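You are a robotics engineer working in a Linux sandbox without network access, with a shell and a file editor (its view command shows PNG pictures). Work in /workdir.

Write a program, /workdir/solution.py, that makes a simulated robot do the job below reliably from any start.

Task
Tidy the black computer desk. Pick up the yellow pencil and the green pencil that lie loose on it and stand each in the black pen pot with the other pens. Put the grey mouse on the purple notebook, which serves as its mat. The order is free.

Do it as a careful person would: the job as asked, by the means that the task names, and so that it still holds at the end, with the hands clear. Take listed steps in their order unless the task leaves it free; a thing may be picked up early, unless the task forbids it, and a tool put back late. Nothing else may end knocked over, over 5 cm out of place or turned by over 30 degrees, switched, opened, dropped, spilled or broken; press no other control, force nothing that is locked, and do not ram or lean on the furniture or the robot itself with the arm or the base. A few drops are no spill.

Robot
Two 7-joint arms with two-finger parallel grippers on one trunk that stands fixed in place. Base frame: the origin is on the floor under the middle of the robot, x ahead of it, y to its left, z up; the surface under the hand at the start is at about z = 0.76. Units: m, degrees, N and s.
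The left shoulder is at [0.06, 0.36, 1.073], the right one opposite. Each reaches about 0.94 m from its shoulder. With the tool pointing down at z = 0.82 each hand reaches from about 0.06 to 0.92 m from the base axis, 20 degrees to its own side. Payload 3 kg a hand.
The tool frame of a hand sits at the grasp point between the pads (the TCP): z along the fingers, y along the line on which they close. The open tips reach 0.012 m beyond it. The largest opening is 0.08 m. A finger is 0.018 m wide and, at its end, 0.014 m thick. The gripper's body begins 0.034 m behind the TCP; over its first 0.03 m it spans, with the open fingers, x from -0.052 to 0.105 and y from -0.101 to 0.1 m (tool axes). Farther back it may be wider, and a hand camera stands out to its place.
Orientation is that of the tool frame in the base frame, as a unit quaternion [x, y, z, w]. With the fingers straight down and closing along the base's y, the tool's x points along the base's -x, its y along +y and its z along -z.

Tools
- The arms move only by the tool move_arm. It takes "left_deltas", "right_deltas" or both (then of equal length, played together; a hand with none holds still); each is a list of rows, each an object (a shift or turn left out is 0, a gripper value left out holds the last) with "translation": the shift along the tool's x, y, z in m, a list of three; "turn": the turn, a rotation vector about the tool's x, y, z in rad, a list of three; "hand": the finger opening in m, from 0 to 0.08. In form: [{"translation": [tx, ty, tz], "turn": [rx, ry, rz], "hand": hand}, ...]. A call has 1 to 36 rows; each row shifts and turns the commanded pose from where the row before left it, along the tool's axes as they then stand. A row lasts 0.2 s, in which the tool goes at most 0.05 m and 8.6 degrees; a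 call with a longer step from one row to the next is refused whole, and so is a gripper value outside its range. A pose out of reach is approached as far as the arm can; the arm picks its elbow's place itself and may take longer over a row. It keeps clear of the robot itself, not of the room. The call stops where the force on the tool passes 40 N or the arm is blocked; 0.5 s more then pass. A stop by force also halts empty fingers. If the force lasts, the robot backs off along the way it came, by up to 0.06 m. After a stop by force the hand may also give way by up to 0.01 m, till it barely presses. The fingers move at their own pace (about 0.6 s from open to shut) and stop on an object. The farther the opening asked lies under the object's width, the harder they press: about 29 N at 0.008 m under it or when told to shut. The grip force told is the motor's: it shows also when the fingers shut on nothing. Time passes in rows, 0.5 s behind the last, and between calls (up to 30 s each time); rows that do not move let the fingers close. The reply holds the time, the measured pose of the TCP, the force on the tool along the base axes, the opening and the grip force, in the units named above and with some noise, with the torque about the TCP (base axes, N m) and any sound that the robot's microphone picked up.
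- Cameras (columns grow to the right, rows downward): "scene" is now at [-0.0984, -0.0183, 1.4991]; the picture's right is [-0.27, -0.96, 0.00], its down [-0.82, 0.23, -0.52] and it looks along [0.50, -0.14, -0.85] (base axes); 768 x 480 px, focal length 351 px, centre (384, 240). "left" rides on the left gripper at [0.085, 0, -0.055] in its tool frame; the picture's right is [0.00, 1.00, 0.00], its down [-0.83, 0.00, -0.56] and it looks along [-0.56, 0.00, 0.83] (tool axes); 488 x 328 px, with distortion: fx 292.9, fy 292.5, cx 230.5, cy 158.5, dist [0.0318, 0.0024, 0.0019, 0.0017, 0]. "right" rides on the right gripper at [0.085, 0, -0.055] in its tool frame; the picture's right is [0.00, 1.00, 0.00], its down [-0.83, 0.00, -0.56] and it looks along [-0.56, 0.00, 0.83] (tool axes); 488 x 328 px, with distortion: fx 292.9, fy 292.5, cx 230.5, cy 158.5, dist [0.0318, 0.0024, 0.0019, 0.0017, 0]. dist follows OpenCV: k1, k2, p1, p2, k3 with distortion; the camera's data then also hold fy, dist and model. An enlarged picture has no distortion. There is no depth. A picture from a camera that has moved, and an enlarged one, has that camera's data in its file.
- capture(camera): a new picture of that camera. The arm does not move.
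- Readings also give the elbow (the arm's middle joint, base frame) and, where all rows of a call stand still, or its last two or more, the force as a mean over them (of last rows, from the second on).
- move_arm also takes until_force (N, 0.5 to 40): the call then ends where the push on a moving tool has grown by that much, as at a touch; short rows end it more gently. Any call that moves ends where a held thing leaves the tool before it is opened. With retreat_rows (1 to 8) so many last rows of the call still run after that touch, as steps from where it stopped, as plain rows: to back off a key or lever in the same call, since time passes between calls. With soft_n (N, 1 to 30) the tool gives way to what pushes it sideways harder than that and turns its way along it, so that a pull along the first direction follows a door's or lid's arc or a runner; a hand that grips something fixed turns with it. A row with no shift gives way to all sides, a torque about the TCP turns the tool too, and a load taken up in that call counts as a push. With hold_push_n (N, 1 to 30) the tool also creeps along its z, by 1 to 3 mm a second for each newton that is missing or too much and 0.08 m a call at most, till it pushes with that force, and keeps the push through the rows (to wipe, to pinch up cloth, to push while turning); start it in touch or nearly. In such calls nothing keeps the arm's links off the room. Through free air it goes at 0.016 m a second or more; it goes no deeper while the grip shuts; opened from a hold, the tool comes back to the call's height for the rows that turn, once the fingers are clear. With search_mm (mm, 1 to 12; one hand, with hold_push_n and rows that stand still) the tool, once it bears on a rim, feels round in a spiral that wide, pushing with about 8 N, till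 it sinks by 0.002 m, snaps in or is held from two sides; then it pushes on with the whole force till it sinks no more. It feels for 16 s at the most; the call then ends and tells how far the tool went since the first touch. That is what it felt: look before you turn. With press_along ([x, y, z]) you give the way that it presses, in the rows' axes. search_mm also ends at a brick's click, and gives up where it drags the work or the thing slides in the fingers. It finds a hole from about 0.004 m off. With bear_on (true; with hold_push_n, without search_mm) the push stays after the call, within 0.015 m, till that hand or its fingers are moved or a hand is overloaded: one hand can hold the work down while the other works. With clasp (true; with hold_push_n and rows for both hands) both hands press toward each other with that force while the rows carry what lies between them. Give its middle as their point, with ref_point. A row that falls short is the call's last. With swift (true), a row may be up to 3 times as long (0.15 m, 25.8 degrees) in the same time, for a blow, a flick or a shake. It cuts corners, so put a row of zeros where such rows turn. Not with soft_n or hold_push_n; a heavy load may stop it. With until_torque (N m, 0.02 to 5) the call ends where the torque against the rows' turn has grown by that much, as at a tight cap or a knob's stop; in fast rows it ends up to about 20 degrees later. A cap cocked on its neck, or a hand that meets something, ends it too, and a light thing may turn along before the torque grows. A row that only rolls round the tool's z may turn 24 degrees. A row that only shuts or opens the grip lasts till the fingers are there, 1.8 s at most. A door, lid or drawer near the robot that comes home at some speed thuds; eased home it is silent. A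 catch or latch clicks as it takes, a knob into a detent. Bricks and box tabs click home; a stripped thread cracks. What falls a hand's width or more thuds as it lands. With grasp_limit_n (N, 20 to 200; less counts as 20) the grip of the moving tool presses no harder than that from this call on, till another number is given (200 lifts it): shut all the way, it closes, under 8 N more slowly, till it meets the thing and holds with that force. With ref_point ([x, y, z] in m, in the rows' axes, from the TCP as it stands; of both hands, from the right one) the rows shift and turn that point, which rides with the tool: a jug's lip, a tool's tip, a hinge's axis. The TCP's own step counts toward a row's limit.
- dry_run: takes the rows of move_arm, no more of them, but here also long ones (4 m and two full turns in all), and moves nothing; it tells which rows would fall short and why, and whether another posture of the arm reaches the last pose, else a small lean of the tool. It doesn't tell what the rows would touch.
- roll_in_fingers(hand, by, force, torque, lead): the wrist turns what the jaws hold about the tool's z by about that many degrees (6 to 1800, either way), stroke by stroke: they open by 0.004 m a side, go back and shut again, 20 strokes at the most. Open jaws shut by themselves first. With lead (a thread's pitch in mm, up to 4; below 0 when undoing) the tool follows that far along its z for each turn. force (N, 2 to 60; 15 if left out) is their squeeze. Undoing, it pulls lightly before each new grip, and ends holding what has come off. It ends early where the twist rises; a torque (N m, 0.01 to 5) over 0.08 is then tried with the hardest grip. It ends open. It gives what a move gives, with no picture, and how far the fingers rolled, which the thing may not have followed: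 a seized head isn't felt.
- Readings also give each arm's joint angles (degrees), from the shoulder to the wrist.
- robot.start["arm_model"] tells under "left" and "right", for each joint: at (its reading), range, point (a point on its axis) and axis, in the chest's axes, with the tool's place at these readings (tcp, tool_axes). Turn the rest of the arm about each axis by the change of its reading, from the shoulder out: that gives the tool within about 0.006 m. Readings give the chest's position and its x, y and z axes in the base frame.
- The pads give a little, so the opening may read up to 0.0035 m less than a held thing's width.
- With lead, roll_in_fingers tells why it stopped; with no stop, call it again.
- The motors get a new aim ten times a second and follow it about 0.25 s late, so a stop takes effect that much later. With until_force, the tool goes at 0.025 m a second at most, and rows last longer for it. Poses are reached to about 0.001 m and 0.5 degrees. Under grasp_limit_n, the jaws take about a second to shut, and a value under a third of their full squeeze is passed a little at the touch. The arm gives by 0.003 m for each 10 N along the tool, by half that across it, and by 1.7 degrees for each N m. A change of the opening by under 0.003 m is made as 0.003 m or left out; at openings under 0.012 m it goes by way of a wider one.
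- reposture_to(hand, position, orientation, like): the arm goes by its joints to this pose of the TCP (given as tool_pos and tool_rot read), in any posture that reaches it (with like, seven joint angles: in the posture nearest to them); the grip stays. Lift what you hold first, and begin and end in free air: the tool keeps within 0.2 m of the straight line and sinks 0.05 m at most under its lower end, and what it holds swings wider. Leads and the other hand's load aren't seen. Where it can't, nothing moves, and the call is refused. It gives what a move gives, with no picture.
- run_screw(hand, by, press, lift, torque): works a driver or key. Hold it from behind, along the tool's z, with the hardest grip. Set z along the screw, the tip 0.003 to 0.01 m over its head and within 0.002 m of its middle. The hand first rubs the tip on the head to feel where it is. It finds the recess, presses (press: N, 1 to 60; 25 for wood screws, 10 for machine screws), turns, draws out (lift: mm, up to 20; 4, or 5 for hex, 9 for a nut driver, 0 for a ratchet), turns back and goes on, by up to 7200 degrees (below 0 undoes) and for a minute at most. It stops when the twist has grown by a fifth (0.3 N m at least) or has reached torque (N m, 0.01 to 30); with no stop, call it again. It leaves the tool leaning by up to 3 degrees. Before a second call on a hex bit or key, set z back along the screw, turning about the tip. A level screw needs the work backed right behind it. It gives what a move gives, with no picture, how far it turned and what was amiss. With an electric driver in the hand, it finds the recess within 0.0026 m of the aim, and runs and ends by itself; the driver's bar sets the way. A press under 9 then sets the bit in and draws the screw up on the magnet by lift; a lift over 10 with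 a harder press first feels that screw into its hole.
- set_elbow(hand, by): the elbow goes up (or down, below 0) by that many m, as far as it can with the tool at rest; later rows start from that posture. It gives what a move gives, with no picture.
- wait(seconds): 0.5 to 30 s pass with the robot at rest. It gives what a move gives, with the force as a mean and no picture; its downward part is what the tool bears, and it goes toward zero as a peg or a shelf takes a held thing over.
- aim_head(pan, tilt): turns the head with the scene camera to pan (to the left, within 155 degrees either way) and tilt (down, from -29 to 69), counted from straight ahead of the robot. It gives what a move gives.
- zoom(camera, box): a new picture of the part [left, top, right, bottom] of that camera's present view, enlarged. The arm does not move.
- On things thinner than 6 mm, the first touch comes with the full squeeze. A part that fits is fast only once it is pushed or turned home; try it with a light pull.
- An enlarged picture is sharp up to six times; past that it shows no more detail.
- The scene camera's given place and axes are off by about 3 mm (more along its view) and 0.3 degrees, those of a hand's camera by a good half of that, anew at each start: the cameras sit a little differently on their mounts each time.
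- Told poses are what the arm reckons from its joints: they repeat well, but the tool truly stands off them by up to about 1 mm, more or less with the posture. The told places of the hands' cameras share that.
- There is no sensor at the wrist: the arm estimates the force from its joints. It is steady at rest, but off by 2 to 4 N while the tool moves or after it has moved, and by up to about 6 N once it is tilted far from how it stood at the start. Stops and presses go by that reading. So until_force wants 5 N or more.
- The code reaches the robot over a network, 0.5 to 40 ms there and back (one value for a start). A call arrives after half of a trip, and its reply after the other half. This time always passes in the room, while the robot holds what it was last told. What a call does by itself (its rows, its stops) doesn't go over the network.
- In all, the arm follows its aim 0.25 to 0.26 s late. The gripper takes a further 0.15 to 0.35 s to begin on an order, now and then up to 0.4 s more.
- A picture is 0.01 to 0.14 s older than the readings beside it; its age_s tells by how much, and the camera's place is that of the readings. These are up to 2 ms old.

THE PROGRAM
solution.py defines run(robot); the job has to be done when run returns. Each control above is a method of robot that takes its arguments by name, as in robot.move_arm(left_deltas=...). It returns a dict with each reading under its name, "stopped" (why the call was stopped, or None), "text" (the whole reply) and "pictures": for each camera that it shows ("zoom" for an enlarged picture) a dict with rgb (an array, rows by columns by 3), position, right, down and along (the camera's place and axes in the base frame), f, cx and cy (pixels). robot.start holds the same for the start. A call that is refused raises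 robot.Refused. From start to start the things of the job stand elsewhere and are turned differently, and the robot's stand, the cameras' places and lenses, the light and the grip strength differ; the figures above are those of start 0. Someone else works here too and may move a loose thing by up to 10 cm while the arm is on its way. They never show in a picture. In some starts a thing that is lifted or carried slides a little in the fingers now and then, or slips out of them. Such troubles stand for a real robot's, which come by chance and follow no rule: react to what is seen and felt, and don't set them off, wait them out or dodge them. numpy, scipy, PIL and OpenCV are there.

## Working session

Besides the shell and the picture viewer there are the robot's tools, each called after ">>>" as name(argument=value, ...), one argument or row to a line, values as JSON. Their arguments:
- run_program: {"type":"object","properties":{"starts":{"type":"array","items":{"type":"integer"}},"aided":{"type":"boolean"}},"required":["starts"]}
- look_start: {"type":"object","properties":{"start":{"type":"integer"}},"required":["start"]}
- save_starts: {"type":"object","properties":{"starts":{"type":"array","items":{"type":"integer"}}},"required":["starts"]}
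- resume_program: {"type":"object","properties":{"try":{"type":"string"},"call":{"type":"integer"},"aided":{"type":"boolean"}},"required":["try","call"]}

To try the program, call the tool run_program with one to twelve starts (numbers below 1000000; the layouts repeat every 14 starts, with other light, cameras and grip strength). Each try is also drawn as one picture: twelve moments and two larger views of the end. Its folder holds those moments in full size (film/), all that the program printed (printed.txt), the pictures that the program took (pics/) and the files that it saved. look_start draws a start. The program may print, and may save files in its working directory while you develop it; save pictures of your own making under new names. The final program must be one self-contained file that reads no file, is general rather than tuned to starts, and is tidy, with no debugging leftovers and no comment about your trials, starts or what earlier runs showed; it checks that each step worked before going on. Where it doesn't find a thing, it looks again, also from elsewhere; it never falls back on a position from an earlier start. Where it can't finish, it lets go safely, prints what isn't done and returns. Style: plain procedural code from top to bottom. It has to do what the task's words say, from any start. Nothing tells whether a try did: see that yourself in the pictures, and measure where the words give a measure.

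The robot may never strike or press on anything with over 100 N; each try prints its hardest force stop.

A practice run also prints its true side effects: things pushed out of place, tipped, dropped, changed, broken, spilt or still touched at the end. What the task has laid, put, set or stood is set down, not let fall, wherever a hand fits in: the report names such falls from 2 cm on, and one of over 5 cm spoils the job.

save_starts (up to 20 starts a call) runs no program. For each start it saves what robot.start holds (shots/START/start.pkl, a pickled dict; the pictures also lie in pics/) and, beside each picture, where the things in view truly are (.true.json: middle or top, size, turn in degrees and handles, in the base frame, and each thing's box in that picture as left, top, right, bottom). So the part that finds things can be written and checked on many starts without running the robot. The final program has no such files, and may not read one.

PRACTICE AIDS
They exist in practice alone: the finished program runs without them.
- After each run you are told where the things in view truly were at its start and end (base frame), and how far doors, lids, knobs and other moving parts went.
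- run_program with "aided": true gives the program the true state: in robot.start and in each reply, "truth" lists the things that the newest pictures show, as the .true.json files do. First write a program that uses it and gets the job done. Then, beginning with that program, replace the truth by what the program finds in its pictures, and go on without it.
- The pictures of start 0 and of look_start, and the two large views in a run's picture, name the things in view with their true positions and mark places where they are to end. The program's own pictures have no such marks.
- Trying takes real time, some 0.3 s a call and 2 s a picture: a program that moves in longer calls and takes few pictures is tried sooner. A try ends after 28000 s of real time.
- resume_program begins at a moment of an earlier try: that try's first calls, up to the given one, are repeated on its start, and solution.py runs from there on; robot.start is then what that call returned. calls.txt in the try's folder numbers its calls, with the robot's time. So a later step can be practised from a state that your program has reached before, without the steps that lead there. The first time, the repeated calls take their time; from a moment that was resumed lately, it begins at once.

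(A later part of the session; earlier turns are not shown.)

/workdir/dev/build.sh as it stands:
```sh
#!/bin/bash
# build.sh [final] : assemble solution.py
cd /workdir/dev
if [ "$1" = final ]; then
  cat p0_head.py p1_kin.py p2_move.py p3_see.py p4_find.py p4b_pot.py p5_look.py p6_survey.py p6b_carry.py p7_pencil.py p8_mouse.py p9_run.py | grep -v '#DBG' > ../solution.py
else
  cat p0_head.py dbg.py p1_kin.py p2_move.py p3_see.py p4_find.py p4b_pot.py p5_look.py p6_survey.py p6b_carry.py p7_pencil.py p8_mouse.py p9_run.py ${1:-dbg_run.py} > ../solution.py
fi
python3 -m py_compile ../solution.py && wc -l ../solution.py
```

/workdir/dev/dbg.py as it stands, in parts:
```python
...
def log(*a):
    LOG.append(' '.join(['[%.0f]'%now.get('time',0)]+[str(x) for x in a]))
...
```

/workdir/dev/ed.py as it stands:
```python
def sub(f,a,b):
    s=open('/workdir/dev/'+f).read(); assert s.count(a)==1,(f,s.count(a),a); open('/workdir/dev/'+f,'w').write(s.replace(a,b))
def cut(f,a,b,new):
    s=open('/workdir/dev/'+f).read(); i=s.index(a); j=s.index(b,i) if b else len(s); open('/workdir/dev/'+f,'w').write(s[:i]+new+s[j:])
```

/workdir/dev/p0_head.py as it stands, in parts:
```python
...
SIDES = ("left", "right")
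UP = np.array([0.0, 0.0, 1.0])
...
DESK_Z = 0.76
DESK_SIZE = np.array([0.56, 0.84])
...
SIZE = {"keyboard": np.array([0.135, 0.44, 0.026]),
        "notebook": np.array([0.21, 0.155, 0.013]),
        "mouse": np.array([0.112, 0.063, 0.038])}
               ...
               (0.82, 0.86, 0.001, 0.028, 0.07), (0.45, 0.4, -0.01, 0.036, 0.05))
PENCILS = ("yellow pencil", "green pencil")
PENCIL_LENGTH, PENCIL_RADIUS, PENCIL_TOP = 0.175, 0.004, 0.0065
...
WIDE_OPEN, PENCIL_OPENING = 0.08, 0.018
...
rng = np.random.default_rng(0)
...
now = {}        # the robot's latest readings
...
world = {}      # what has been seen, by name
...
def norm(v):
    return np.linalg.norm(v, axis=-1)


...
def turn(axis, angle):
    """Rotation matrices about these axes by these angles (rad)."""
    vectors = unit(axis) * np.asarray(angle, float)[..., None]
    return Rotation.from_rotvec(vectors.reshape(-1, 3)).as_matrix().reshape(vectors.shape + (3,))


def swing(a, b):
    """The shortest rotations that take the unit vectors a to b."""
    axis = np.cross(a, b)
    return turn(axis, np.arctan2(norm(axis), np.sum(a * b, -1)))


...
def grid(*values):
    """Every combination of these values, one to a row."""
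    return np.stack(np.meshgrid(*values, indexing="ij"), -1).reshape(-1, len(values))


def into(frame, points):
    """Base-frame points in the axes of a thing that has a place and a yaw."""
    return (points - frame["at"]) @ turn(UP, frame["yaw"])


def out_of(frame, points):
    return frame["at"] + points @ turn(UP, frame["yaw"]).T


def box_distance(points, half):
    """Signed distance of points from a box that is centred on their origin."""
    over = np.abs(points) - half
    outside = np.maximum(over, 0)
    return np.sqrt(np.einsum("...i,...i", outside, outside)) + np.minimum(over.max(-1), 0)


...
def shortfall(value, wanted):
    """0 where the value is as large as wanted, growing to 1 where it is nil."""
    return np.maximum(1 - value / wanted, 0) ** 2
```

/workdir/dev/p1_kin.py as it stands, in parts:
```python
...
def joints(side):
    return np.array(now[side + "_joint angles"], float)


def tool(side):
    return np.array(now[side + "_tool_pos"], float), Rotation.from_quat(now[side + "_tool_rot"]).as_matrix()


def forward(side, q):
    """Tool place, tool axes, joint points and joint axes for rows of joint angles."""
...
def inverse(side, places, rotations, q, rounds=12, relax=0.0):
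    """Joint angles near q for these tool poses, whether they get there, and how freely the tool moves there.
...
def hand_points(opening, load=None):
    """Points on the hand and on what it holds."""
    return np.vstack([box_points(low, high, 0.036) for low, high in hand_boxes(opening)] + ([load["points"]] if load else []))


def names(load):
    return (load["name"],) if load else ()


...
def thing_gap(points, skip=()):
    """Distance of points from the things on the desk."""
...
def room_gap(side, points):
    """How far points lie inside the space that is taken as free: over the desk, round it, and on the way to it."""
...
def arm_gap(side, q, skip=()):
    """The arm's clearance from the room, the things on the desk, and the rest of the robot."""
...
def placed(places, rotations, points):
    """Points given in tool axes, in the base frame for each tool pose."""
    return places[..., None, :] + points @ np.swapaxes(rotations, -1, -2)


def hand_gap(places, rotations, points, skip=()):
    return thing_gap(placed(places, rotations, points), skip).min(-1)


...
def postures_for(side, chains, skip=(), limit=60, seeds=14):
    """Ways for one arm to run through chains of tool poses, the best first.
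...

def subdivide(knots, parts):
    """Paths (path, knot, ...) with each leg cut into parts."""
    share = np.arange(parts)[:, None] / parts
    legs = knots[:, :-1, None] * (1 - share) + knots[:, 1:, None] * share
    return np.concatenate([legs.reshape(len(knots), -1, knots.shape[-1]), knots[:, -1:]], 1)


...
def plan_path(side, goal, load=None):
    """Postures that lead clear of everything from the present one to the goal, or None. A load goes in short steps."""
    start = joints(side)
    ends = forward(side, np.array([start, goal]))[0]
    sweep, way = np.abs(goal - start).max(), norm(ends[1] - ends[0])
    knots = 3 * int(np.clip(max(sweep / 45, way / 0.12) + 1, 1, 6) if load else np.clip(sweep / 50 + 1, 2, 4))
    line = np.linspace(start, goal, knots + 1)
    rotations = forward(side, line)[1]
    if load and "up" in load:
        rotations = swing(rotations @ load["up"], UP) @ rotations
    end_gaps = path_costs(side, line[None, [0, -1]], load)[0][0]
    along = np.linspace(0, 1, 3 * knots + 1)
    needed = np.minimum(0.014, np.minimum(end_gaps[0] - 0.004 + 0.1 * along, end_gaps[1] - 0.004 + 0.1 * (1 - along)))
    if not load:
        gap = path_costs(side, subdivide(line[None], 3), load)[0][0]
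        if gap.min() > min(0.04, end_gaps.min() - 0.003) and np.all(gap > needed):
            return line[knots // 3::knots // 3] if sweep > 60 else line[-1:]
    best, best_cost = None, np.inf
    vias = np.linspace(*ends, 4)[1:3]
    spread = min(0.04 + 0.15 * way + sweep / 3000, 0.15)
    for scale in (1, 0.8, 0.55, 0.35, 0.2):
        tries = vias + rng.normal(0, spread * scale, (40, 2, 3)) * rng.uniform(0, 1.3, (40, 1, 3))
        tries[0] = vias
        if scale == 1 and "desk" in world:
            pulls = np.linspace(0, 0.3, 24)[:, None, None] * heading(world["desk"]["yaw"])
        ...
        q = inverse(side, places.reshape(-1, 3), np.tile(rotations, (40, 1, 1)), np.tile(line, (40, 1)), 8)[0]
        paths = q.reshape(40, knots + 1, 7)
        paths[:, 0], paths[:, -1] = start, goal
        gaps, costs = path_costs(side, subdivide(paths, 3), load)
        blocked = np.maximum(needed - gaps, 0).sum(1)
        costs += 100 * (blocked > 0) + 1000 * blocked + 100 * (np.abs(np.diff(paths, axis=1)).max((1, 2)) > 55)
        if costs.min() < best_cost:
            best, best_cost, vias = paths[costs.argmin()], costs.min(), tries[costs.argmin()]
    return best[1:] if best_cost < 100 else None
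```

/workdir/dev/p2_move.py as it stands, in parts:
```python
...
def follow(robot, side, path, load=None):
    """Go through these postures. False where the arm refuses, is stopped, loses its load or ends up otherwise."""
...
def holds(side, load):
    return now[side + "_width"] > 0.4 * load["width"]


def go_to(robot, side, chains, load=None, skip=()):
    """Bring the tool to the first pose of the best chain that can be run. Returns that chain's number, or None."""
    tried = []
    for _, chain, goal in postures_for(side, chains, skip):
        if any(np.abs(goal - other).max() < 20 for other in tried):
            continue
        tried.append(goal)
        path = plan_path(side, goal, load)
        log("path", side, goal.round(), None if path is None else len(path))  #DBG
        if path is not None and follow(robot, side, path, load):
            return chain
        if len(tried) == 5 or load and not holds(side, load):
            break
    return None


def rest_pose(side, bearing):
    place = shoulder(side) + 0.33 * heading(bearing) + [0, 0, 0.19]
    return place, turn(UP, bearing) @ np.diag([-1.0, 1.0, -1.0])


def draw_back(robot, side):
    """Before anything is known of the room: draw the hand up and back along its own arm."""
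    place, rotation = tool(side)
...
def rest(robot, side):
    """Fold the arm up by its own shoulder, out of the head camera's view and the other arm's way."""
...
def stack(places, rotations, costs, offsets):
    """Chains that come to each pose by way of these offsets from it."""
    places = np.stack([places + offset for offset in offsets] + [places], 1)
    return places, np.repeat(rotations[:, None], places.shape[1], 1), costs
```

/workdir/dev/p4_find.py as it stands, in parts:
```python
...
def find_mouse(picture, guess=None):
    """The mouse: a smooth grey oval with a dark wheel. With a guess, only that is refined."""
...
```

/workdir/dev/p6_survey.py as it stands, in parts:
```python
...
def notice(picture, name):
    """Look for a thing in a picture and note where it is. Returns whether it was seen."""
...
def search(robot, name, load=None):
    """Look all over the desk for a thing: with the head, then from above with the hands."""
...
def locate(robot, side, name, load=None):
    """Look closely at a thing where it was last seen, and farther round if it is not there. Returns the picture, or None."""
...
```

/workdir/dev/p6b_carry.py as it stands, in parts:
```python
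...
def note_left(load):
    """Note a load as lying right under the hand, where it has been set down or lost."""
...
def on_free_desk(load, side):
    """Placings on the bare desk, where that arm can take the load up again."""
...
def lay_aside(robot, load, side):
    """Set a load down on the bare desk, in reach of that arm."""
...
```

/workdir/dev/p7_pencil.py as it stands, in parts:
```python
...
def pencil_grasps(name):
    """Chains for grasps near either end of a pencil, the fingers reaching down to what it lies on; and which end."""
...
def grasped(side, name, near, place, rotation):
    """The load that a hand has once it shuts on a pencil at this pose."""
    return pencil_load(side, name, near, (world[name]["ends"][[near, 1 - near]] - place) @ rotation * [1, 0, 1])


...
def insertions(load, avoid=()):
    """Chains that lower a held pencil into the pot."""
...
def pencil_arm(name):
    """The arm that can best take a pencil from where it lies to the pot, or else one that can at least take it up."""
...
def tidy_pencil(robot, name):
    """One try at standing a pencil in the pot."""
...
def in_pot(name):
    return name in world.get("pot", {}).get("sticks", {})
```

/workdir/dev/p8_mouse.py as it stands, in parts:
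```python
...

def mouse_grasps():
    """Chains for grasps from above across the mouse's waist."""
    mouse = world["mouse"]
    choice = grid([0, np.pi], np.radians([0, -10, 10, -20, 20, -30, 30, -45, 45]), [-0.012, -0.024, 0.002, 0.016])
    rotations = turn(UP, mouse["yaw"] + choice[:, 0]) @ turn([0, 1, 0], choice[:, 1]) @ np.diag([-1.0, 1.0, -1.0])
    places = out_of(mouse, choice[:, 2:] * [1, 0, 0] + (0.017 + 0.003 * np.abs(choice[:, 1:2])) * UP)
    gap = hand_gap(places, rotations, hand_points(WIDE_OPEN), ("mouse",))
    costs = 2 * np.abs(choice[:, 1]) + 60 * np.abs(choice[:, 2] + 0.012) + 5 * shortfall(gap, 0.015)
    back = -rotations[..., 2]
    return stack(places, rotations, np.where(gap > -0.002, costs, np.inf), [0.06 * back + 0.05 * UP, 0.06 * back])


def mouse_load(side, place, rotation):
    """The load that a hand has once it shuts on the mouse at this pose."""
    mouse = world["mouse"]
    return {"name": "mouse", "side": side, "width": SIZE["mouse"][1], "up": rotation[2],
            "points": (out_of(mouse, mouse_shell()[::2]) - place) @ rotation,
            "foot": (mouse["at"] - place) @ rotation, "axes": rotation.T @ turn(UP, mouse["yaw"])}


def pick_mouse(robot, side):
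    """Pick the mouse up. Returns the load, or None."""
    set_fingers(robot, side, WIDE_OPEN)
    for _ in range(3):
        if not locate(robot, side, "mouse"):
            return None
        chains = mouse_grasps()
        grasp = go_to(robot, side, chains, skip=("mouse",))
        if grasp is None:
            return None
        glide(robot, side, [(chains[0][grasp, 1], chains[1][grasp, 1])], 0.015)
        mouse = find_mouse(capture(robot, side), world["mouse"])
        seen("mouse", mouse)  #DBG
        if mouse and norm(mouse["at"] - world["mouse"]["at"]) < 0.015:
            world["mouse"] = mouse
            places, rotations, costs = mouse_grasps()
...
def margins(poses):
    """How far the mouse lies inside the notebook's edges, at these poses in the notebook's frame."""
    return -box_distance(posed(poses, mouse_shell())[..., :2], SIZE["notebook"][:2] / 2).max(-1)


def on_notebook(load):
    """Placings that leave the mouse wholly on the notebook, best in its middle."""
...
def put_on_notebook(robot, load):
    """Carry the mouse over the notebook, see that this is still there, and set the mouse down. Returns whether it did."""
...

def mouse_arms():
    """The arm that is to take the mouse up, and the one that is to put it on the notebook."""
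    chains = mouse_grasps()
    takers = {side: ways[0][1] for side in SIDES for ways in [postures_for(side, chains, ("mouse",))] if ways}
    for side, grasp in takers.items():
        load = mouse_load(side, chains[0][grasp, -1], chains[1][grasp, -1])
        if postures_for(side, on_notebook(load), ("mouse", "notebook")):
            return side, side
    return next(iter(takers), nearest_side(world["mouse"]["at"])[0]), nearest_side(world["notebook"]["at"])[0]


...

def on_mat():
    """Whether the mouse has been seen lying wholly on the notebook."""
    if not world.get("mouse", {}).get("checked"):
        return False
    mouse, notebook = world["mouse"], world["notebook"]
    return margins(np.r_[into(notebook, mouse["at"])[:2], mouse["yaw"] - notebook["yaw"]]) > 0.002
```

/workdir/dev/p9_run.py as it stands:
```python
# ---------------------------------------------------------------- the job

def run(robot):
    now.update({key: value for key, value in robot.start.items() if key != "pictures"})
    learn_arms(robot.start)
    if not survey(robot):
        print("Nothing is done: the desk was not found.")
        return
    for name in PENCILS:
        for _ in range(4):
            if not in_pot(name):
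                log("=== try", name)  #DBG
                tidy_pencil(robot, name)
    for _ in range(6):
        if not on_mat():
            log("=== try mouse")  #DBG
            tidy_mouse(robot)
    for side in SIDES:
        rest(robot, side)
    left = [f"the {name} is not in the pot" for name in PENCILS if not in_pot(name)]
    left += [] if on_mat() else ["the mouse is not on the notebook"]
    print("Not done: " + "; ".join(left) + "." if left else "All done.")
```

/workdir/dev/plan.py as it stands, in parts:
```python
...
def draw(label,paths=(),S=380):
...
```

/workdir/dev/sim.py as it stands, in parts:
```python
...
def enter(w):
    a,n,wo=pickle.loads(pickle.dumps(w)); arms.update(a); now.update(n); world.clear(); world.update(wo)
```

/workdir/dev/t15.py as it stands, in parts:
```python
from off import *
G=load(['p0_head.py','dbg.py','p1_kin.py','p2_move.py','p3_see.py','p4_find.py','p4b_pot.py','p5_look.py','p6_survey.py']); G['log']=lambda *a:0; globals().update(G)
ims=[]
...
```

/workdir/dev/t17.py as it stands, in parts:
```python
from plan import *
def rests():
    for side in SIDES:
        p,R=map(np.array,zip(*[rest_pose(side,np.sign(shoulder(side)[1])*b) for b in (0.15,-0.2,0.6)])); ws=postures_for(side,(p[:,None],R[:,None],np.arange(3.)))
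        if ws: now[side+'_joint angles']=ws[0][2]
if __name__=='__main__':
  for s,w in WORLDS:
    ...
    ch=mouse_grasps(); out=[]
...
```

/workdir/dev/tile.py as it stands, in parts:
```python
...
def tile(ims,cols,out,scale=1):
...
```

```bash
cd /workdir/dev; python3 - <<'E'
from ed import *
sub('p1_kin.py','"""Postures that lead clear of everything from the present one to the goal, or None. A load goes in short steps."""','"""The cost of a way clear of everything to a goal posture, and its postures, or None. A load goes in short steps."""')
sub('p1_kin.py','return line[knots // 3::knots // 3] if sweep > 60 else line[-1:]','return 0, line[knots // 3::knots // 3] if sweep > 60 else line[-1:]')
sub('p1_kin.py','return best[1:] if best_cost < 100 else None','return (best_cost, best[1:]) if best_cost < 100 else None')
cut('p2_move.py','def go_to','def rest_pose','''def go_to(robot, side, chains, load=None, skip=()):
    """Bring the tool to the first pose of the best chain that can be run. Returns that chain's number, or None."""
    goals = []
    for way in postures_for(side, chains, skip):
        if len(goals) < 6 and all(np.abs(way[2] - other[2]).max() > 25 for other in goals):
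            goals.append(way)
    while goals and (not load or holds(side, load)):
        plans = []
        for number, (cost, _, goal) in enumerate(goals):
            plan = None if plans and (not load or cost + 1 > min(plans)[0]) else plan_path(side, goal, load)
            if plan:
                plans.append((cost + plan[0], number, plan[1]))
        log("path", side, [(round(p[0], 1), p[1], len(p[2])) for p in plans])  #DBG
        if not plans:
            break
        _, number, path = min(plans)
        chain = goals.pop(number)[1]
        if follow(robot, side, path, load):
            return chain
    return None


''')
sub('p0_head.py','PENCILS = (','MOUSE_TILTS = np.radians([0, -10, 10, -20, 20, -30, 30, -45, 45])\nPENCILS = (')
cut('p8_mouse.py','def mouse_grasps','def mouse_load','''def mouse_grasps(onward=0 * MOUSE_TILTS):
    """Chains for grasps across the mouse's waist, with a further cost for each tilt of the hand."""
    mouse = world["mouse"]
    flip, along, tilt = grid([0, np.pi], [-0.012, -0.024, 0.002, 0.016], MOUSE_TILTS).T
    rotations = turn(UP, mouse["yaw"] + flip) @ turn([0, 1, 0], tilt) @ np.diag([-1.0, 1.0, -1.0])
    places = out_of(mouse, np.c_[along, 0 * along, 0.017 + 0.003 * np.abs(tilt)])
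    gap = hand_gap(places, rotations, hand_points(WIDE_OPEN), ("mouse",))
    costs = 2 * np.abs(tilt) + 60 * np.abs(along + 0.012) + 5 * shortfall(gap, 0.015) + np.resize(onward, len(tilt))
    back = -rotations[..., 2]
    return stack(places, rotations, np.where(gap > -0.002, costs, np.inf), [0.06 * back + 0.05 * UP, 0.06 * back])


''')
sub('p8_mouse.py','def pick_mouse(robot, side):','def pick_mouse(robot, side, onward):')
sub('p8_mouse.py','''        chains = mouse_grasps()
        grasp = go_to''','''        chains = mouse_grasps(onward)
        grasp = go_to''')
cut('p8_mouse.py','def mouse_arms','def on_mat','''def least_cost(side, chains, skip):
    return min([way[0] for way in postures_for(side, chains, skip)], default=100)


def mouse_plan():
    """The arm to take the mouse up, its further cost by tilt, and the cost of leaving the rest to the other arm."""
    places, rotations, _ = mouse_grasps()
    loads = [mouse_load(None, places[i, -1], rotations[i, -1]) for i in range(len(MOUSE_TILTS))]
    putting = {side: np.array([least_cost(side, on_notebook(load), ("mouse", "notebook")) for load in loads]) for side in SIDES}
    plans = []
    for side in SIDES:
        relay = 2.5 + putting[SIDES[side == "left"]].min()
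        onward = np.minimum(putting[side], relay)
        plans.append((least_cost(side, mouse_grasps(onward), ("mouse",)), side, onward, relay))
    log("mouse plan", [(round(p[0], 1), p[1], p[2].round(1).tolist()) for p in plans])  #DBG
    return min(plans)[1:]


def tidy_mouse(robot):
    """One try at putting the mouse on the notebook, or within reach of the arm that can."""
    if not all(thing in world or search(robot, thing) for thing in ("mouse", "notebook")):
        return
    for side in SIDES:
        rest(robot, side)
    side, onward, relay = mouse_plan()
    if onward.min() < relay and not locate(robot, side, "notebook"):
        return
    load = pick_mouse(robot, side, onward)
    if not load:
        return
    if least_cost(side, on_notebook(load), ("mouse", "notebook")) < relay + 1 and put_on_notebook(robot, load):
        picture = locate(robot, side, "mouse")
        if picture and notice(picture, "notebook"):
            world["mouse"] = (find_mouse(picture, world["mouse"]) or world["mouse"]) | {"checked": True}
    elif holds(side, load):
        lay_aside(robot, load, SIDES[side == "left"])
    else:
        note_left(load)


''')
E
cd ..; cat > dev/t16.py <<'E'
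from t17 import *
import time
class Fake:
    class Refused(Exception): pass
    def reposture_to(self,hand,position,like,orientation):
        self.path.append(like); return {hand+'_joint angles':like,hand+'_tool_pos':position,hand+'_tool_rot':orientation,'stopped':None}
def put(side,q):
    p,R=forward(side,q[None])[:2]; now[side+'_joint angles']=q; now[side+'_tool_pos']=p[0]; now[side+'_tool_rot']=Rotation.from_matrix(R[0]).as_quat()
def carry(side,ld,ch,g,q,target,skip):
    put(side,inverse(side,ch[0][g,-1:]+0.02*UP,ch[1][g,-1:],q[None])[0][0]); now[side+'_width']=ld['width']
    F=Fake(); F.path=[joints(side)]; t=time.time(); c2=target(); way=go_to(F,side,c2,ld,skip); t=time.time()-t
    if way is None: return 'NOWAY',None
    pl,R=forward(side,np.array(F.path))[:2]; pts=placed(pl,R,ld['points']); PATHS.append(pts.mean(1))
    return '%s %.0fs c%.1f %s'%(side[0],t,c2[2][way],' '.join('%d'%(100*(z-DESK_Z)+.5) for z in pts[...,2].min(1))),way
ims=[]
for s,w in [WORLDS[int(i)] for i in sys.argv[1:]]:
    enter(w); out=[]; PATHS=[]
    for name in PENCILS:
        rests(); side=pencil_arm(name); ch,near=pencil_grasps(name); _,g,q=postures_for(side,ch,(name,))[0]; ld=grasped(side,name,near[g],ch[0][g,-1],ch[1][g,-1])
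        out.append(carry(side,ld,ch,g,q,lambda:insertions(ld),(name,))[0]); world.pop(name)
    for _ in range(3):
        rests(); t=time.time(); side,onward,relay=mouse_plan(); t=time.time()-t; ch=mouse_grasps(onward); ws=postures_for(side,ch,('mouse',))
        if not ws: out.append('NOGRASP'); break
        _,g,q=ws[0]; ld=mouse_load(side,ch[0][g,-1],ch[1][g,-1]); put(side,q)
        direct=least_cost(side,on_notebook(ld),('mouse','notebook'))<relay+1
        o,way=carry(side,ld,ch,g,q,(lambda:on_notebook(ld)) if direct else (lambda:on_free_desk(ld,SIDES[side=='left'])),('mouse','notebook') if direct else ('mouse',))
        out.append('M(%.0fs,%.0f) '%(t,np.degrees(MOUSE_TILTS[g%9]))+o)
        if direct or way is None: break
        note_left(ld)
    print(s%14,' | '.join(out),flush=True); enter(w); ims.append(draw(s%14,PATHS))
tile(ims,4,'v/show%s.png'%sys.argv[1],0.95)
E
export OMP_NUM_THREADS=1; python3 dev/t16.py 0 1 2 3 4 5 > v/a.txt 2>&1 & python3 dev/t16.py 6 7 8 9 10 11 12 > v/b.txt 2>&1; wait; cat v/a.txt v/b.txt
```

```text
0 r 8s c2.2 2 4 4 4 4 4 4 4 4 3 4 7 10 20 20 19 | r 8s c3.0 2 3 4 5 5 7 11 13 14 15 15 15 16 18 20 19 | M(3s,10) r 10s c1.8 2 2 2 3 3 3 3 4 4 4 5 5 5 5 5 5 4 4 3 | M(4s,0) l 2s c0.5 2 3 3 4 4 4 4
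1 r 7s c1.3 2 7 9 11 11 12 12 13 13 15 17 19 19 | r 8s c1.3 2 2 2 4 4 6 8 11 13 16 16 16 17 19 20 19 | M(3s,-20) r 10s c0.6 2 2 4 4 4 4 4 4 4 4 4 5 5 5 5 5 5 5 4
2 l 8s c2.6 2 4 4 4 4 4 4 3 2 2 2 2 4 8 19 19 | r 7s c3.8 2 2 2 2 2 2 4 6 9 11 19 20 18 | M(3s,-10) l 10s c0.0 2 4 4 5 5 6 6 6 5 4 4 4 4 4 4 4 4 4 4
3 l 7s c8.9 2 4 4 4 4 4 4 4 6 8 12 20 19 | l 8s c8.9 2 4 4 4 4 4 4 4 4 4 4 6 9 13 20 19 | M(3s,0) l 11s c0.0 2 2 4 4 4 4 4 4 4 4 4 4 4 4 4 4 4 4 4
4 l 7s c3.4 2 2 2 2 2 4 6 9 12 14 16 19 19 | l 9s c2.5 2 2 2 2 2 2 2 2 2 4 4 4 6 11 19 19 | M(2s,-20) r 2s c4.4 2 2 2 2 2 2 4 10 16 23 29 36 41 37 31 24 18 12 4
5 r 8s c1.6 2 2 2 2 2 2 2 2 4 6 8 20 19 | r 8s c1.3 2 4 5 5 5 5 5 5 4 4 5 7 10 20 20 19 | M(3s,45) r 9s c1.3 2 3 4 5 5 5 5 4 4 4 4 4 4 4 4 4
6 l 7s c1.3 2 4 4 4 4 4 4 4 4 4 4 4 6 9 20 19 | l 8s c1.3 2 4 4 4 4 4 4 4 4 4 4 4 6 8 19 19 | M(3s,-10) r 9s c1.3 2 3 3 3 4 4 4 4 4 5 5 5 4 4 4 3 | M(3s,-10) l 1s c0.0 2 3 3 3 4 4 4
7 r 7s c1.3 2 10 14 19 21 21 20 19 17 16 18 20 19 | r 8s c1.3 2 4 4 4 4 4 4 4 6 8 10 12 14 20 20 19 | M(3s,45) r 8s c0.0 2 2 2 2 2 2 3 3 4 5 5 5 5 5 5 4
8 r 7s c0.7 2 9 13 16 18 18 16 14 12 13 15 20 19 | r 7s c0.7 2 7 10 13 15 17 20 20 20 20 20 20 19 | M(3s,30) r 10s c0.5 2 4 4 4 5 5 5 5 6 6 6 6 6 6 6 5 5 5 4
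9 r 7s c2.1 2 3 3 3 3 3 3 4 6 8 12 20 19 | l 5s c0.8 2 7 9 10 11 13 14 15 16 18 18 18 19 20 20 19 | M(3s,-20) r 9s c3.7 2 3 4 4 5 5 5 5 5 5 5 5 5 5 5 4
10 r 7s c2.1 2 8 10 13 13 13 13 14 15 17 20 20 19 | r 8s c2.8 2 2 3 3 3 3 4 4 5 6 8 10 13 19 20 19 | M(3s,-45) r 9s c0.1 2 3 4 4 4 4 4 6 9 13 16 18 19 18 16 14 11 9 4
11 r 7s c2.2 2 2 2 2 2 2 4 4 4 6 8 19 19 | r 7s c2.2 2 2 2 2 2 4 4 5 7 11 19 20 19 | M(3s,-20) r 10s c0.5 2 4 4 4 4 4 4 4 4 4 4 4 3 3 4 4 4 4 4
12 r 7s c1.9 2 4 4 4 4 5 7 8 10 12 15 19 19 | r 8s c1.9 2 6 8 9 9 10 11 11 12 14 14 15 16 18 20 19 | M(3s,-30) r 11s c0.7 2 3 3 3 4 4 4 5 5 6 6 6 6 6 6 6 5 5 4
```

```bash
cd /workdir/dev; cp p1_kin.py /tmp/p1_old.py; python3 - <<'E'
from ed import *
cut('p1_kin.py','def subdivide',None,'''def strain(side, q, load):
    """For rows of postures: the tool's place, the least clearance, and the cost of a metre's way.

    A load is best kept low and well inside the desk's edges, where it comes to no harm if it slips.
    """
    skip = names(load)
    place, rotation = forward(side, q)[:2]
    points = placed(place, rotation, hand_points(now[side + "_width"]))
    gap = np.min([arm_gap(side, q, skip), thing_gap(points, skip).min(1), room_gap(side, points[:, ::3]).min(1)], 0)
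    rate = 1 + 12 * shortfall(gap, 0.03 if load else 0.05)
    if load:
        points = placed(place, rotation, load["points"])
        heights = points[..., 2] - DESK_Z
        gap = np.minimum(gap, np.minimum(thing_gap(points, skip), heights).min(1) + 0.004)
        off_desk = box_distance(into(world["desk"], points.mean(1))[:, :2], DESK_SIZE / 2 - 0.11)
        rate += 40 * heights.mean(1) + 60 * np.maximum(off_desk, 0)
        if "up" in load:
            rate += 300 * np.maximum(heights.min(1) - 0.05, 0)
    return place, gap, rate


def skimming(places, rotations, load):
    """These tool places, at the height that has the load just clear of the desk or of the low things near it."""
    points = placed(places, rotations, load["points"])
    drop = points[..., 2].min(-1, keepdims=True) - DESK_Z - 0.018
    near = thing_gap(points - drop[..., None] * UP, names(load)).min(-1, keepdims=True) < 0.055
    return places - (drop - SIZE["keyboard"][2] * near) * UP


def cheapest_way(legs):
    """The cost of the best way through layers of nodes, given each leg's cost (layer, to, from), and its nodes."""
    total, before = np.zeros(legs.shape[2]), []
    for leg in legs:
        before.append(np.argmin(leg + total, 1))
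        total = np.min(leg + total, 1)
    nodes = [np.argmin(total)]
    for choice in before[::-1]:
        nodes.append(choice[nodes[-1]])
    return total.min(), np.array(nodes[::-1])


def plan_path(side, goal, load=None):
    """The cost of a way clear of everything to a goal posture, and its postures, or None. A load goes in short steps."""
    start = joints(side)
    ends, end_gaps, _ = strain(side, np.array([start, goal]), load)
    sweep, way = np.abs(goal - start).max(), norm(ends[1] - ends[0])
    count = int(np.clip(max(sweep / 14, way / 0.04) + 2, 2, 18) if load else np.clip(max(sweep / 22, way / 0.1) + 2, 4, 10))
    line, centres = np.linspace(start, goal, count + 1), np.linspace(*ends, count + 1)
    along = np.linspace(0, 1, 4 * count + 1)
    needed = np.minimum(0.014, np.minimum(end_gaps[0] + 0.1 * along, end_gaps[1] + 0.1 * (1 - along)) - 0.004)

    def clearance(path):
        return strain(side, np.vstack([np.linspace(path[:-1], path[1:], 4, False, axis=1).reshape(-1, 7), goal]), load)[1]

    if not load and np.all(clearance(line) > np.maximum(needed, min(0.04, end_gaps.min() - 0.003))):
        return 0, np.linspace(start, goal, int(sweep / 60) + 2)[1:]
    rotations = forward(side, line)[1][:, None]
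    if load and "up" in load:
        rotations = swing(rotations @ load["up"], UP) @ rotations
    best, reach = None, min(0.06 + 0.3 * way + sweep / 1200, 0.3)
    for scale, size in ((1, 150), (0.5, 70), (0.2, 50), (0.08, 30)):
        places = centres[:, None] + reach * scale * rng.uniform(-1, 1, (count + 1, size, 3))
        places[:, 0] = centres
        if load:
            places[:, 1::2] = skimming(places[:, 1::2], rotations, load)
        q = inverse(side, places.reshape(-1, 3), np.repeat(rotations[:, 0], size, 0), np.repeat(line, size, 0), 7)[0]
        q[:size], q[-size:] = start, goal
        q, places, gaps, rates = (part.reshape(count + 1, size, -1) for part in (q, *strain(side, q, load)))
        turns = np.abs(q[1:, :, None] - q[:-1, None]).max(-1)
        steps = norm(places[1:, :, None] - places[:-1, None]) + turns / 400
        lack = np.maximum(needed[::4, None, None] - gaps, 0)
        legs = steps * (rates[1:] + rates[:-1].swapaxes(1, 2)) / 2 + 20 * steps ** 2 + (lack[1:] > 0) * (20 + 1000 * lack[1:])
        legs += 100 * (turns > 50)
        for _ in range(12):
            cost, nodes = cheapest_way(legs)
            path = q[np.arange(count + 1), nodes]
            faults = np.flatnonzero(np.any((clearance(path) < needed)[1:].reshape(count, 4), 1))
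            if not len(faults):
                if np.abs(np.diff(path, axis=0)).max() < 50 and (not best or cost < best[0]):
                    best = cost, path[1:]
                break
            legs[faults, nodes[faults + 1], nodes[faults]] += 10
        centres = places[np.arange(count + 1), nodes]
        if best and not load and scale < 1:
            break
    return best


''')
E
cd ..; export OMP_NUM_THREADS=1; python3 dev/t16.py 0 1 2 3 4 5 > v/a.txt 2>&1 & python3 dev/t16.py 6 7 8 9 10 11 12 > v/b.txt 2>&1; wait; cat v/a.txt v/b.txt
```

```text
0 NOWAY | r 7s c3.0 2 4 4 4 4 4 4 4 4 4 4 4 4 4 4 4 18 19 | M(3s,10) r 6s c1.8 2 2 2 4 4 4 5 4 5 5 4 4 3 3 2 3 3 3 3 | M(3s,0) l 3s c0.7 2 2 4 4 4 4 4
1 NOWAY | NOWAY | M(3s,-20) r 5s c0.6 2 2 3 4 4 4 5 4 5 5 4 4 4 4 4 4 4 4
2 NOWAY | NOWAY | M(3s,-10) l 6s c0.1 2 4 4 4 4 5 5 5 5 4 5 5 5 4 4 3 4 4 4
3 NOWAY | NOWAY | M(2s,0) l 6s c0.1 2 2 2 2 4 4 4 4 4 4 5 4 3 3 4 4 4 4 4
4 l 6s c3.4 2 4 4 4 4 4 4 4 11 14 19 19 | NOWAY | M(2s,-20) NOWAY
5 NOWAY | NOWAY | M(2s,45) r 6s c0.7 2 4 4 4 4 4 4 5 4 4 4 5 5 4 4 4
6 NOWAY | l 7s c1.5 2 3 1 2 4 6 6 7 8 9 11 15 18 22 21 20 20 20 19 | M(3s,-10) r 5s c1.3 2 2 2 2 4 4 4 4 4 4 5 4 3 2 3 | M(3s,-10) l 3s c0.1 2 3 4 4 4 4 4 4
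7 NOWAY | NOWAY | M(3s,45) NOWAY
8 NOWAY | NOWAY | M(3s,30) r 6s c0.5 2 3 5 4 4 4 5 5 4 4 4 4 5 5 4 4 4 4 4
9 NOWAY | l 7s c0.8 2 3 4 4 4 4 4 4 4 3 3 4 7 12 26 29 19 | M(3s,-20) r 4s c2.7 2 3 4 4 4 5 4 4 4 5 4 4 5 4 4
10 NOWAY | NOWAY | M(3s,-45) r 7s c0.9 2 3 4 4 4 4 4 4 5 7 9 7 6 4 4 5 4 4
11 NOWAY | NOWAY | M(3s,-20) r 6s c0.5 2 4 4 4 4 4 4 5 4 4 4 4 4 5 3 4 4 4 4
12 NOWAY | NOWAY | M(3s,-30) r 6s c0.5 2 2 2 3 3 4 5 4 5 5 4 4 4 5 4 4 4 4 4
```

```bash
cd /workdir/dev; python3 - <<'E'
from ed import *
sub('p1_kin.py',"count = int(np.clip(max(sweep / 14, way / 0.04) + 2, 2, 18) if load else np.clip(max(sweep / 22, way / 0.1) + 2, 4, 10))",
"count = int(np.clip(max(sweep / 12, way / 0.025) + 2, 2, 20) if load else np.clip(max(sweep / 22, way / 0.1) + 2, 4, 10))")
sub('p1_kin.py',"        legs += 100 * (turns > 50)\n","        legs += 100 * (turns > 50) + 100 * np.maximum(steps - (0.09 if load else 0.25), 0)\n        middles = (places[1:, :, None] + places[:-1, None]) / 2\n")
sub('p1_kin.py',"            legs[faults, nodes[faults + 1], nodes[faults]] += 10\n","""            for k in faults:
                legs[k] += 3 * (norm(middles[k] - middles[k, nodes[k + 1], nodes[k]]) < 0.2 * reach * scale)
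""")
E
cd ..; export OMP_NUM_THREADS=1; python3 dev/t16.py 0 1 2 3 4 5 > v/a.txt 2>&1 & python3 dev/t16.py 6 7 8 9 10 11 12 > v/b.txt 2>&1; wait; cat v/a.txt v/b.txt
```

```text
0 r 7s c3.0 2 4 4 4 4 4 4 4 4 4 4 4 4 4 4 7 10 15 20 19 19 | r 6s c3.0 2 3 4 4 5 5 4 4 4 4 4 4 4 8 10 11 12 14 18 21 19 | M(3s,10) r 6s c1.7 2 3 3 3 4 4 4 4 5 5 5 5 4 4 4 4 4 4 4 3 3 | M(3s,0) l 2s c0.5 2 2 3 3 4 3 3 4 4 4 4
1 r 6s c1.3 2 4 5 5 4 4 4 4 4 4 4 4 4 4 9 14 19 19 | r 7s c1.0 2 4 4 4 4 4 4 4 4 3 3 4 4 4 5 9 11 12 17 20 19 | M(3s,-20) r 6s c0.6 2 4 4 4 5 4 5 4 5 5 4 5 4 4 4 5 4 4 4 4 4
2 l 7s c1.6 2 4 4 4 4 4 4 4 4 4 6 8 10 14 16 19 20 20 19 | r 3s c3.5 2 3 4 4 4 4 4 4 4 4 4 4 4 4 6 7 9 13 16 19 18 | M(3s,-10) l 6s c0.1 2 3 4 4 4 4 5 4 4 5 4 4 4 5 4 4 4 4 4 4 4
3 l 6s c8.9 2 4 4 4 5 4 4 4 4 4 4 4 4 9 14 19 19 | l 7s c8.9 2 3 3 3 4 4 4 4 4 4 4 4 4 4 4 5 8 11 17 20 19 | M(2s,0) l 5s c0.0 2 2 2 4 4 4 4 4 5 5 4 4 4 5 4 3 3 4 4 4 4
4 l 6s c3.4 2 4 4 4 4 4 4 4 4 4 7 9 10 13 16 20 19 | l 6s c2.5 2 3 3 4 4 4 4 2 2 3 4 4 4 4 4 4 4 11 14 19 19 | M(2s,-20) r 2s c4.4 2 4 4 6 6 4 4 4 4 4 5 4 4 4 4 4 4 4 4 4 4
5 r 7s c2.3 2 4 5 5 5 4 4 4 8 9 10 12 12 12 14 14 17 19 19 | r 6s c1.3 2 2 4 4 4 4 3 4 3 4 5 4 4 4 6 8 9 11 14 19 19 | M(2s,45) r 5s c0.5 2 4 5 4 4 4 5 5 4 5 4 4 4 4 5 4 4 4 5 4 4
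6 l 7s c1.5 2 4 4 4 4 4 4 4 4 4 4 4 4 7 10 14 17 20 19 | l 6s c1.3 2 4 4 4 4 4 4 4 4 4 4 4 4 4 4 4 7 11 15 19 19 | M(2s,-10) r 6s c1.5 2 2 2 2 2 2 3 4 4 4 4 4 4 5 5 4 4 4 3 3 3 | M(3s,0) l 3s c0.0 2 2 2 3 3 4 4 4 4 4 4 4
7 r 6s c1.5 2 4 4 4 4 5 6 6 8 8 9 10 10 11 13 16 20 20 19 | r 7s c1.3 2 5 4 4 4 4 4 4 4 4 8 10 11 12 12 13 15 17 19 20 19 | M(3s,45) r 7s c0.0 2 3 2 2 2 2 3 3 4 4 5 5 5 4 4 4 4 4 4 4 4
8 r 7s c0.7 2 4 4 4 4 4 4 4 4 4 5 7 10 12 12 14 15 19 19 | r 7s c0.7 2 3 3 4 4 3 3 3 3 3 2 4 4 4 4 6 8 12 16 20 19 | M(3s,-20) r 6s c0.5 2 3 4 4 5 4 4 4 4 5 4 4 5 4 5 5 4 4 5 4 4
9 r 6s c1.8 2 4 4 4 4 4 4 4 4 5 5 4 4 6 11 16 19 19 | l 7s c2.3 2 3 4 5 5 6 7 8 10 14 17 20 21 24 24 22 20 20 19 21 19 | M(3s,-20) r 6s c2.7 2 3 4 4 5 5 4 4 4 4 4 4 4 4 4 4 4 4 4 4 4
10 r 7s c2.8 2 4 6 6 6 5 6 8 11 15 15 14 14 14 14 15 18 19 19 | r 6s c2.8 2 2 2 3 3 2 2 2 3 4 4 4 4 4 4 6 10 10 14 20 19 | M(3s,-45) r 7s c0.9 2 2 3 4 4 4 5 4 4 4 5 4 4 7 10 4 5 4 4 4 4
11 r 6s c2.2 2 4 4 4 4 4 4 4 4 4 4 4 4 4 8 13 18 20 19 | r 6s c2.2 2 2 2 4 4 4 4 4 4 4 4 4 4 4 6 11 12 16 19 19 19 | M(3s,-20) r 5s c0.5 2 3 4 4 4 5 5 4 4 4 4 4 4 5 4 4 4 4 4 4 4
12 r 6s c1.5 2 5 4 4 4 4 4 4 4 4 4 5 4 4 6 9 12 18 20 19 | r 7s c1.5 2 4 5 4 4 4 4 4 4 4 4 5 4 4 5 7 10 14 16 19 19 | M(3s,-30) r 6s c1.5 2 3 4 4 4 5 4 5 5 4 4 4 4 4 5 4 4 4 4 4 4
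```

```bash
cd /workdir/dev; python3 - <<'E'
from ed import *
cut('p9_run.py','    for name in PENCILS:\n        for _','    for side in SIDES:\n        rest','''    for _ in range(3):
        for name in sorted(2 * PENCILS, reverse=True):
            if not in_pot(name):
                log("=== try", name)  #DBG
                tidy_pencil(robot, name)
        for _ in range(3):
            if not on_mat():
                log("=== try mouse")  #DBG
                tidy_mouse(robot)
''')
E
cat > lg.sh <<'E'
#!/bin/bash
# lg.sh dir [width] : short log
grep -v '\] pic\|\] path\|\] ring\|seen white\|seen blue\|seen red\|seen black\|\] desk\|\] mount\|pencil .* 0\.0[0-9]* err' $1/log.txt | cut -c1-${2:-170}
E
cat > ev.sh <<'E'
#!/bin/bash
# ev.sh dirs : only the notable events
for d in "$@"; do echo "## $d"; grep '=== try\|follow off\|refused\|lost\|missed\|None$\|Traceback\|Error\|raised\|\] insert\|lowered st\|down st\|nudge' $d/log.txt | grep -v 'down None' | sed 's/np.float64//g; s/pencil//; s/stopped (\(.\)[a-z]* hand): the/\1/' | cut -c1-${W:-110} | awk '{t=$1; $1=""; if($0==p){n++} else {if(n)printf " x%d",n+1; n=0; printf "%s%s%s",(/===/?"\n":" "),t,$0} p=$0} END{print ""}'; done
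E
chmod +x ev.sh; ./build.sh
```

```text
1789 ../solution.py
```

>>> run_program(
  starts=[0,3,4,5,6,7],
  aided=true,
)

```text
start 0: the program ran to its end; ended at 580 s after 450 calls; force stops 0; side effects: none; picture: runs/014_start0/film.png
truly, at the start (base frame, m): pencil middle [0.339, 0.008, 0.764], turned 87.0 degrees; pen pot middle [0.559, -0.318, 0.809], turned 8.0 degrees; pencil middle [0.575, 0.171, 0.764], turned -78.0 degrees; computer mouse middle [0.406, -0.498, 0.779], turned -103.0 degrees; notebook middle [0.747, 0.091, 0.766], turned -97.0 degrees; pen middle [0.542, -0.296, 0.835], turned -48.0 degrees; pen middle [0.549, -0.327, 0.824], turned -22.0 degrees; marker pen middle [0.545, -0.313, 0.832], turned -114.0 degrees; pen middle [0.558, -0.298, 0.83], turned -41.0 degrees; keyboard middle [0.43, -0.056, 0.773], turned -90.0 degrees
truly, at the end (base frame, m): pencil middle [0.571, -0.301, 0.84], turned -95.0 degrees; pen pot middle [0.56, -0.321, 0.809], turned 8.0 degrees; pencil middle [0.533, -0.332, 0.847], turned 166.0 degrees; computer mouse middle [0.743, 0.087, 0.792], turned 114.0 degrees; notebook middle [0.747, 0.091, 0.766], turned -97.0 degrees
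All done.

start 3: the program ran to its end; ended at 308 s after 230 calls; force stops 0; side effects: none; picture: runs/014_start3/film.png
truly, at the start (base frame, m): pencil middle [0.372, 0.056, 0.764], turned 83.0 degrees; pen pot middle [0.61, -0.074, 0.809], turned 76.0 degrees; pencil middle [0.544, 0.39, 0.764], turned 5.0 degrees; computer mouse middle [0.458, -0.315, 0.779], turned -164.0 degrees; notebook middle [0.783, 0.289, 0.766], turned -124.0 degrees; pen middle [0.61, -0.083, 0.823], turned 150.0 degrees; marker pen middle [0.627, -0.079, 0.83], turned -155.0 degrees; pen middle [0.601, -0.076, 0.823], turned 61.0 degrees; pen middle [0.608, -0.063, 0.823], turned -16.0 degrees; keyboard middle [0.48, 0.073, 0.773], turned -90.0 degrees
truly, at the end (base frame, m): pencil middle [0.399, 0.067, 0.764], turned 87.0 degrees; pen pot middle [0.61, -0.074, 0.809], turned 76.0 degrees; pencil middle [0.582, -0.086, 0.849], turned -122.0 degrees; computer mouse middle [0.766, 0.288, 0.792], turned -129.0 degrees; notebook middle [0.783, 0.289, 0.766], turned -124.0 degrees
Not done: the yellow pencil is not in the pot.

start 4: the program ran to its end; ended at 623 s after 491 calls; force stops 0; side effects: none; picture: runs/014_start4/film.png
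truly, at the start (base frame, m): pencil middle [0.275, -0.073, 0.764], turned -99.0 degrees; pen pot middle [0.506, -0.109, 0.809], turned 101.0 degrees; pencil middle [0.432, 0.353, 0.764], turned 70.0 degrees; computer mouse middle [0.447, -0.31, 0.779], turned -116.0 degrees; notebook middle [0.59, 0.142, 0.766], turned -16.0 degrees; pen middle [0.484, -0.127, 0.835], turned 37.0 degrees; marker pen middle [0.507, -0.126, 0.831], turned -153.0 degrees; pen middle [0.502, -0.081, 0.835], turned -77.0 degrees; pen middle [0.527, -0.089, 0.835], turned -139.0 degrees; keyboard middle [0.38, -0.004, 0.773], turned -90.0 degrees
truly, at the end (base frame, m): pencil middle [0.507, -0.086, 0.841], turned 64.0 degrees; pen pot middle [0.506, -0.109, 0.809], turned 101.0 degrees; pencil middle [0.486, -0.126, 0.842], turned 80.0 degrees; computer mouse middle [0.592, 0.191, 0.792], turned 75.0 degrees; notebook middle [0.59, 0.142, 0.766], turned -16.0 degrees
All done.

start 5: the program ran to its end; ended at 685 s after 498 calls; force stops 1, the hardest at 40 N; side effects: none; picture: runs/014_start5/film.png
truly, at the start (base frame, m): pencil middle [0.344, -0.479, 0.764], turned 55.0 degrees; pen pot middle [0.462, -0.684, 0.809], turned 135.0 degrees; pencil middle [0.68, -0.416, 0.764], turned -29.0 degrees; notebook middle [0.698, -0.689, 0.766], turned 34.0 degrees; pen middle [0.443, -0.663, 0.835], turned -43.0 degrees; pen middle [0.468, -0.656, 0.835], turned -105.0 degrees; keyboard middle [0.412, -0.549, 0.773], turned -135.0 degrees; pen middle [0.454, -0.711, 0.835], turned 71.0 degrees; marker pen middle [0.472, -0.697, 0.831], turned -118.0 degrees
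truly, at the end (base frame, m): pencil middle [0.434, -0.692, 0.847], turned -148.0 degrees; pen pot middle [0.462, -0.684, 0.809], turned 135.0 degrees; pencil middle [0.437, -0.702, 0.849], turned -147.0 degrees; computer mouse middle [0.691, -0.673, 0.792], turned -175.0 degrees; notebook middle [0.698, -0.689, 0.766], turned 34.0 degrees; keyboard middle [0.412, -0.549, 0.773], turned -135.0 degrees; pen middle [0.443, -0.663, 0.835], turned -43.0 degrees; pen middle [0.468, -0.656, 0.835], turned -105.0 degrees; marker pen middle [0.472, -0.697, 0.831], turned -118.0 degrees; pen middle [0.454, -0.711, 0.835], turned 71.0 degrees
All done.

start 6: the program ran to its end; ended at 368 s after 280 calls; force stops 0; side effects: none; picture: runs/014_start6/film.png
truly, at the start (base frame, m): pencil middle [0.325, -0.132, 0.764], turned -90.0 degrees; pen pot middle [0.559, -0.228, 0.809], turned 76.0 degrees; pencil middle [0.509, 0.214, 0.764], turned -137.0 degrees; computer mouse middle [0.561, -0.432, 0.779], turned -150.0 degrees; notebook middle [0.756, 0.2, 0.766], turned -46.0 degrees; pen middle [0.532, -0.235, 0.835], turned 12.0 degrees; pen middle [0.586, -0.219, 0.835], turned -164.0 degrees; marker pen middle [0.553, -0.244, 0.831], turned -177.0 degrees; pen middle [0.567, -0.201, 0.835], turned -102.0 degrees
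truly, at the end (base frame, m): pencil middle [0.557, -0.198, 0.848], turned -124.0 degrees; pen pot middle [0.559, -0.228, 0.809], turned 76.0 degrees; pencil middle [0.528, -0.226, 0.849], turned 32.0 degrees; computer mouse middle [0.758, 0.196, 0.792], turned -46.0 degrees; notebook middle [0.756, 0.2, 0.766], turned -46.0 degrees
All done.

start 7: the program ran to its end; ended at 293 s after 222 calls; force stops 0; side effects: none; picture: runs/014_start7/film.png
truly, at the start (base frame, m): pencil middle [0.325, -0.178, 0.764], turned -90.0 degrees; pen pot middle [0.56, -0.188, 0.809], turned 180.0 degrees; pencil middle [0.329, 0.134, 0.764], turned -80.0 degrees; computer mouse middle [0.58, -0.488, 0.779], turned 180.0 degrees; notebook middle [0.65, 0.071, 0.766], turned -100.0 degrees; pen middle [0.532, -0.187, 0.835], turned 1.0 degrees; pen middle [0.573, -0.213, 0.835], turned 116.0 degrees; pen middle [0.544, -0.164, 0.835], turned -61.0 degrees; marker pen middle [0.576, -0.19, 0.831], turned -74.0 degrees
truly, at the end (base frame, m): pencil middle [0.543, -0.214, 0.849], turned 51.0 degrees; pen pot middle [0.56, -0.188, 0.809], turned 180.0 degrees; pencil middle [0.544, -0.179, 0.836], turned 4.0 degrees; computer mouse middle [0.648, 0.067, 0.792], turned 50.0 degrees; notebook middle [0.65, 0.071, 0.766], turned -100.0 degrees
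All done.
```

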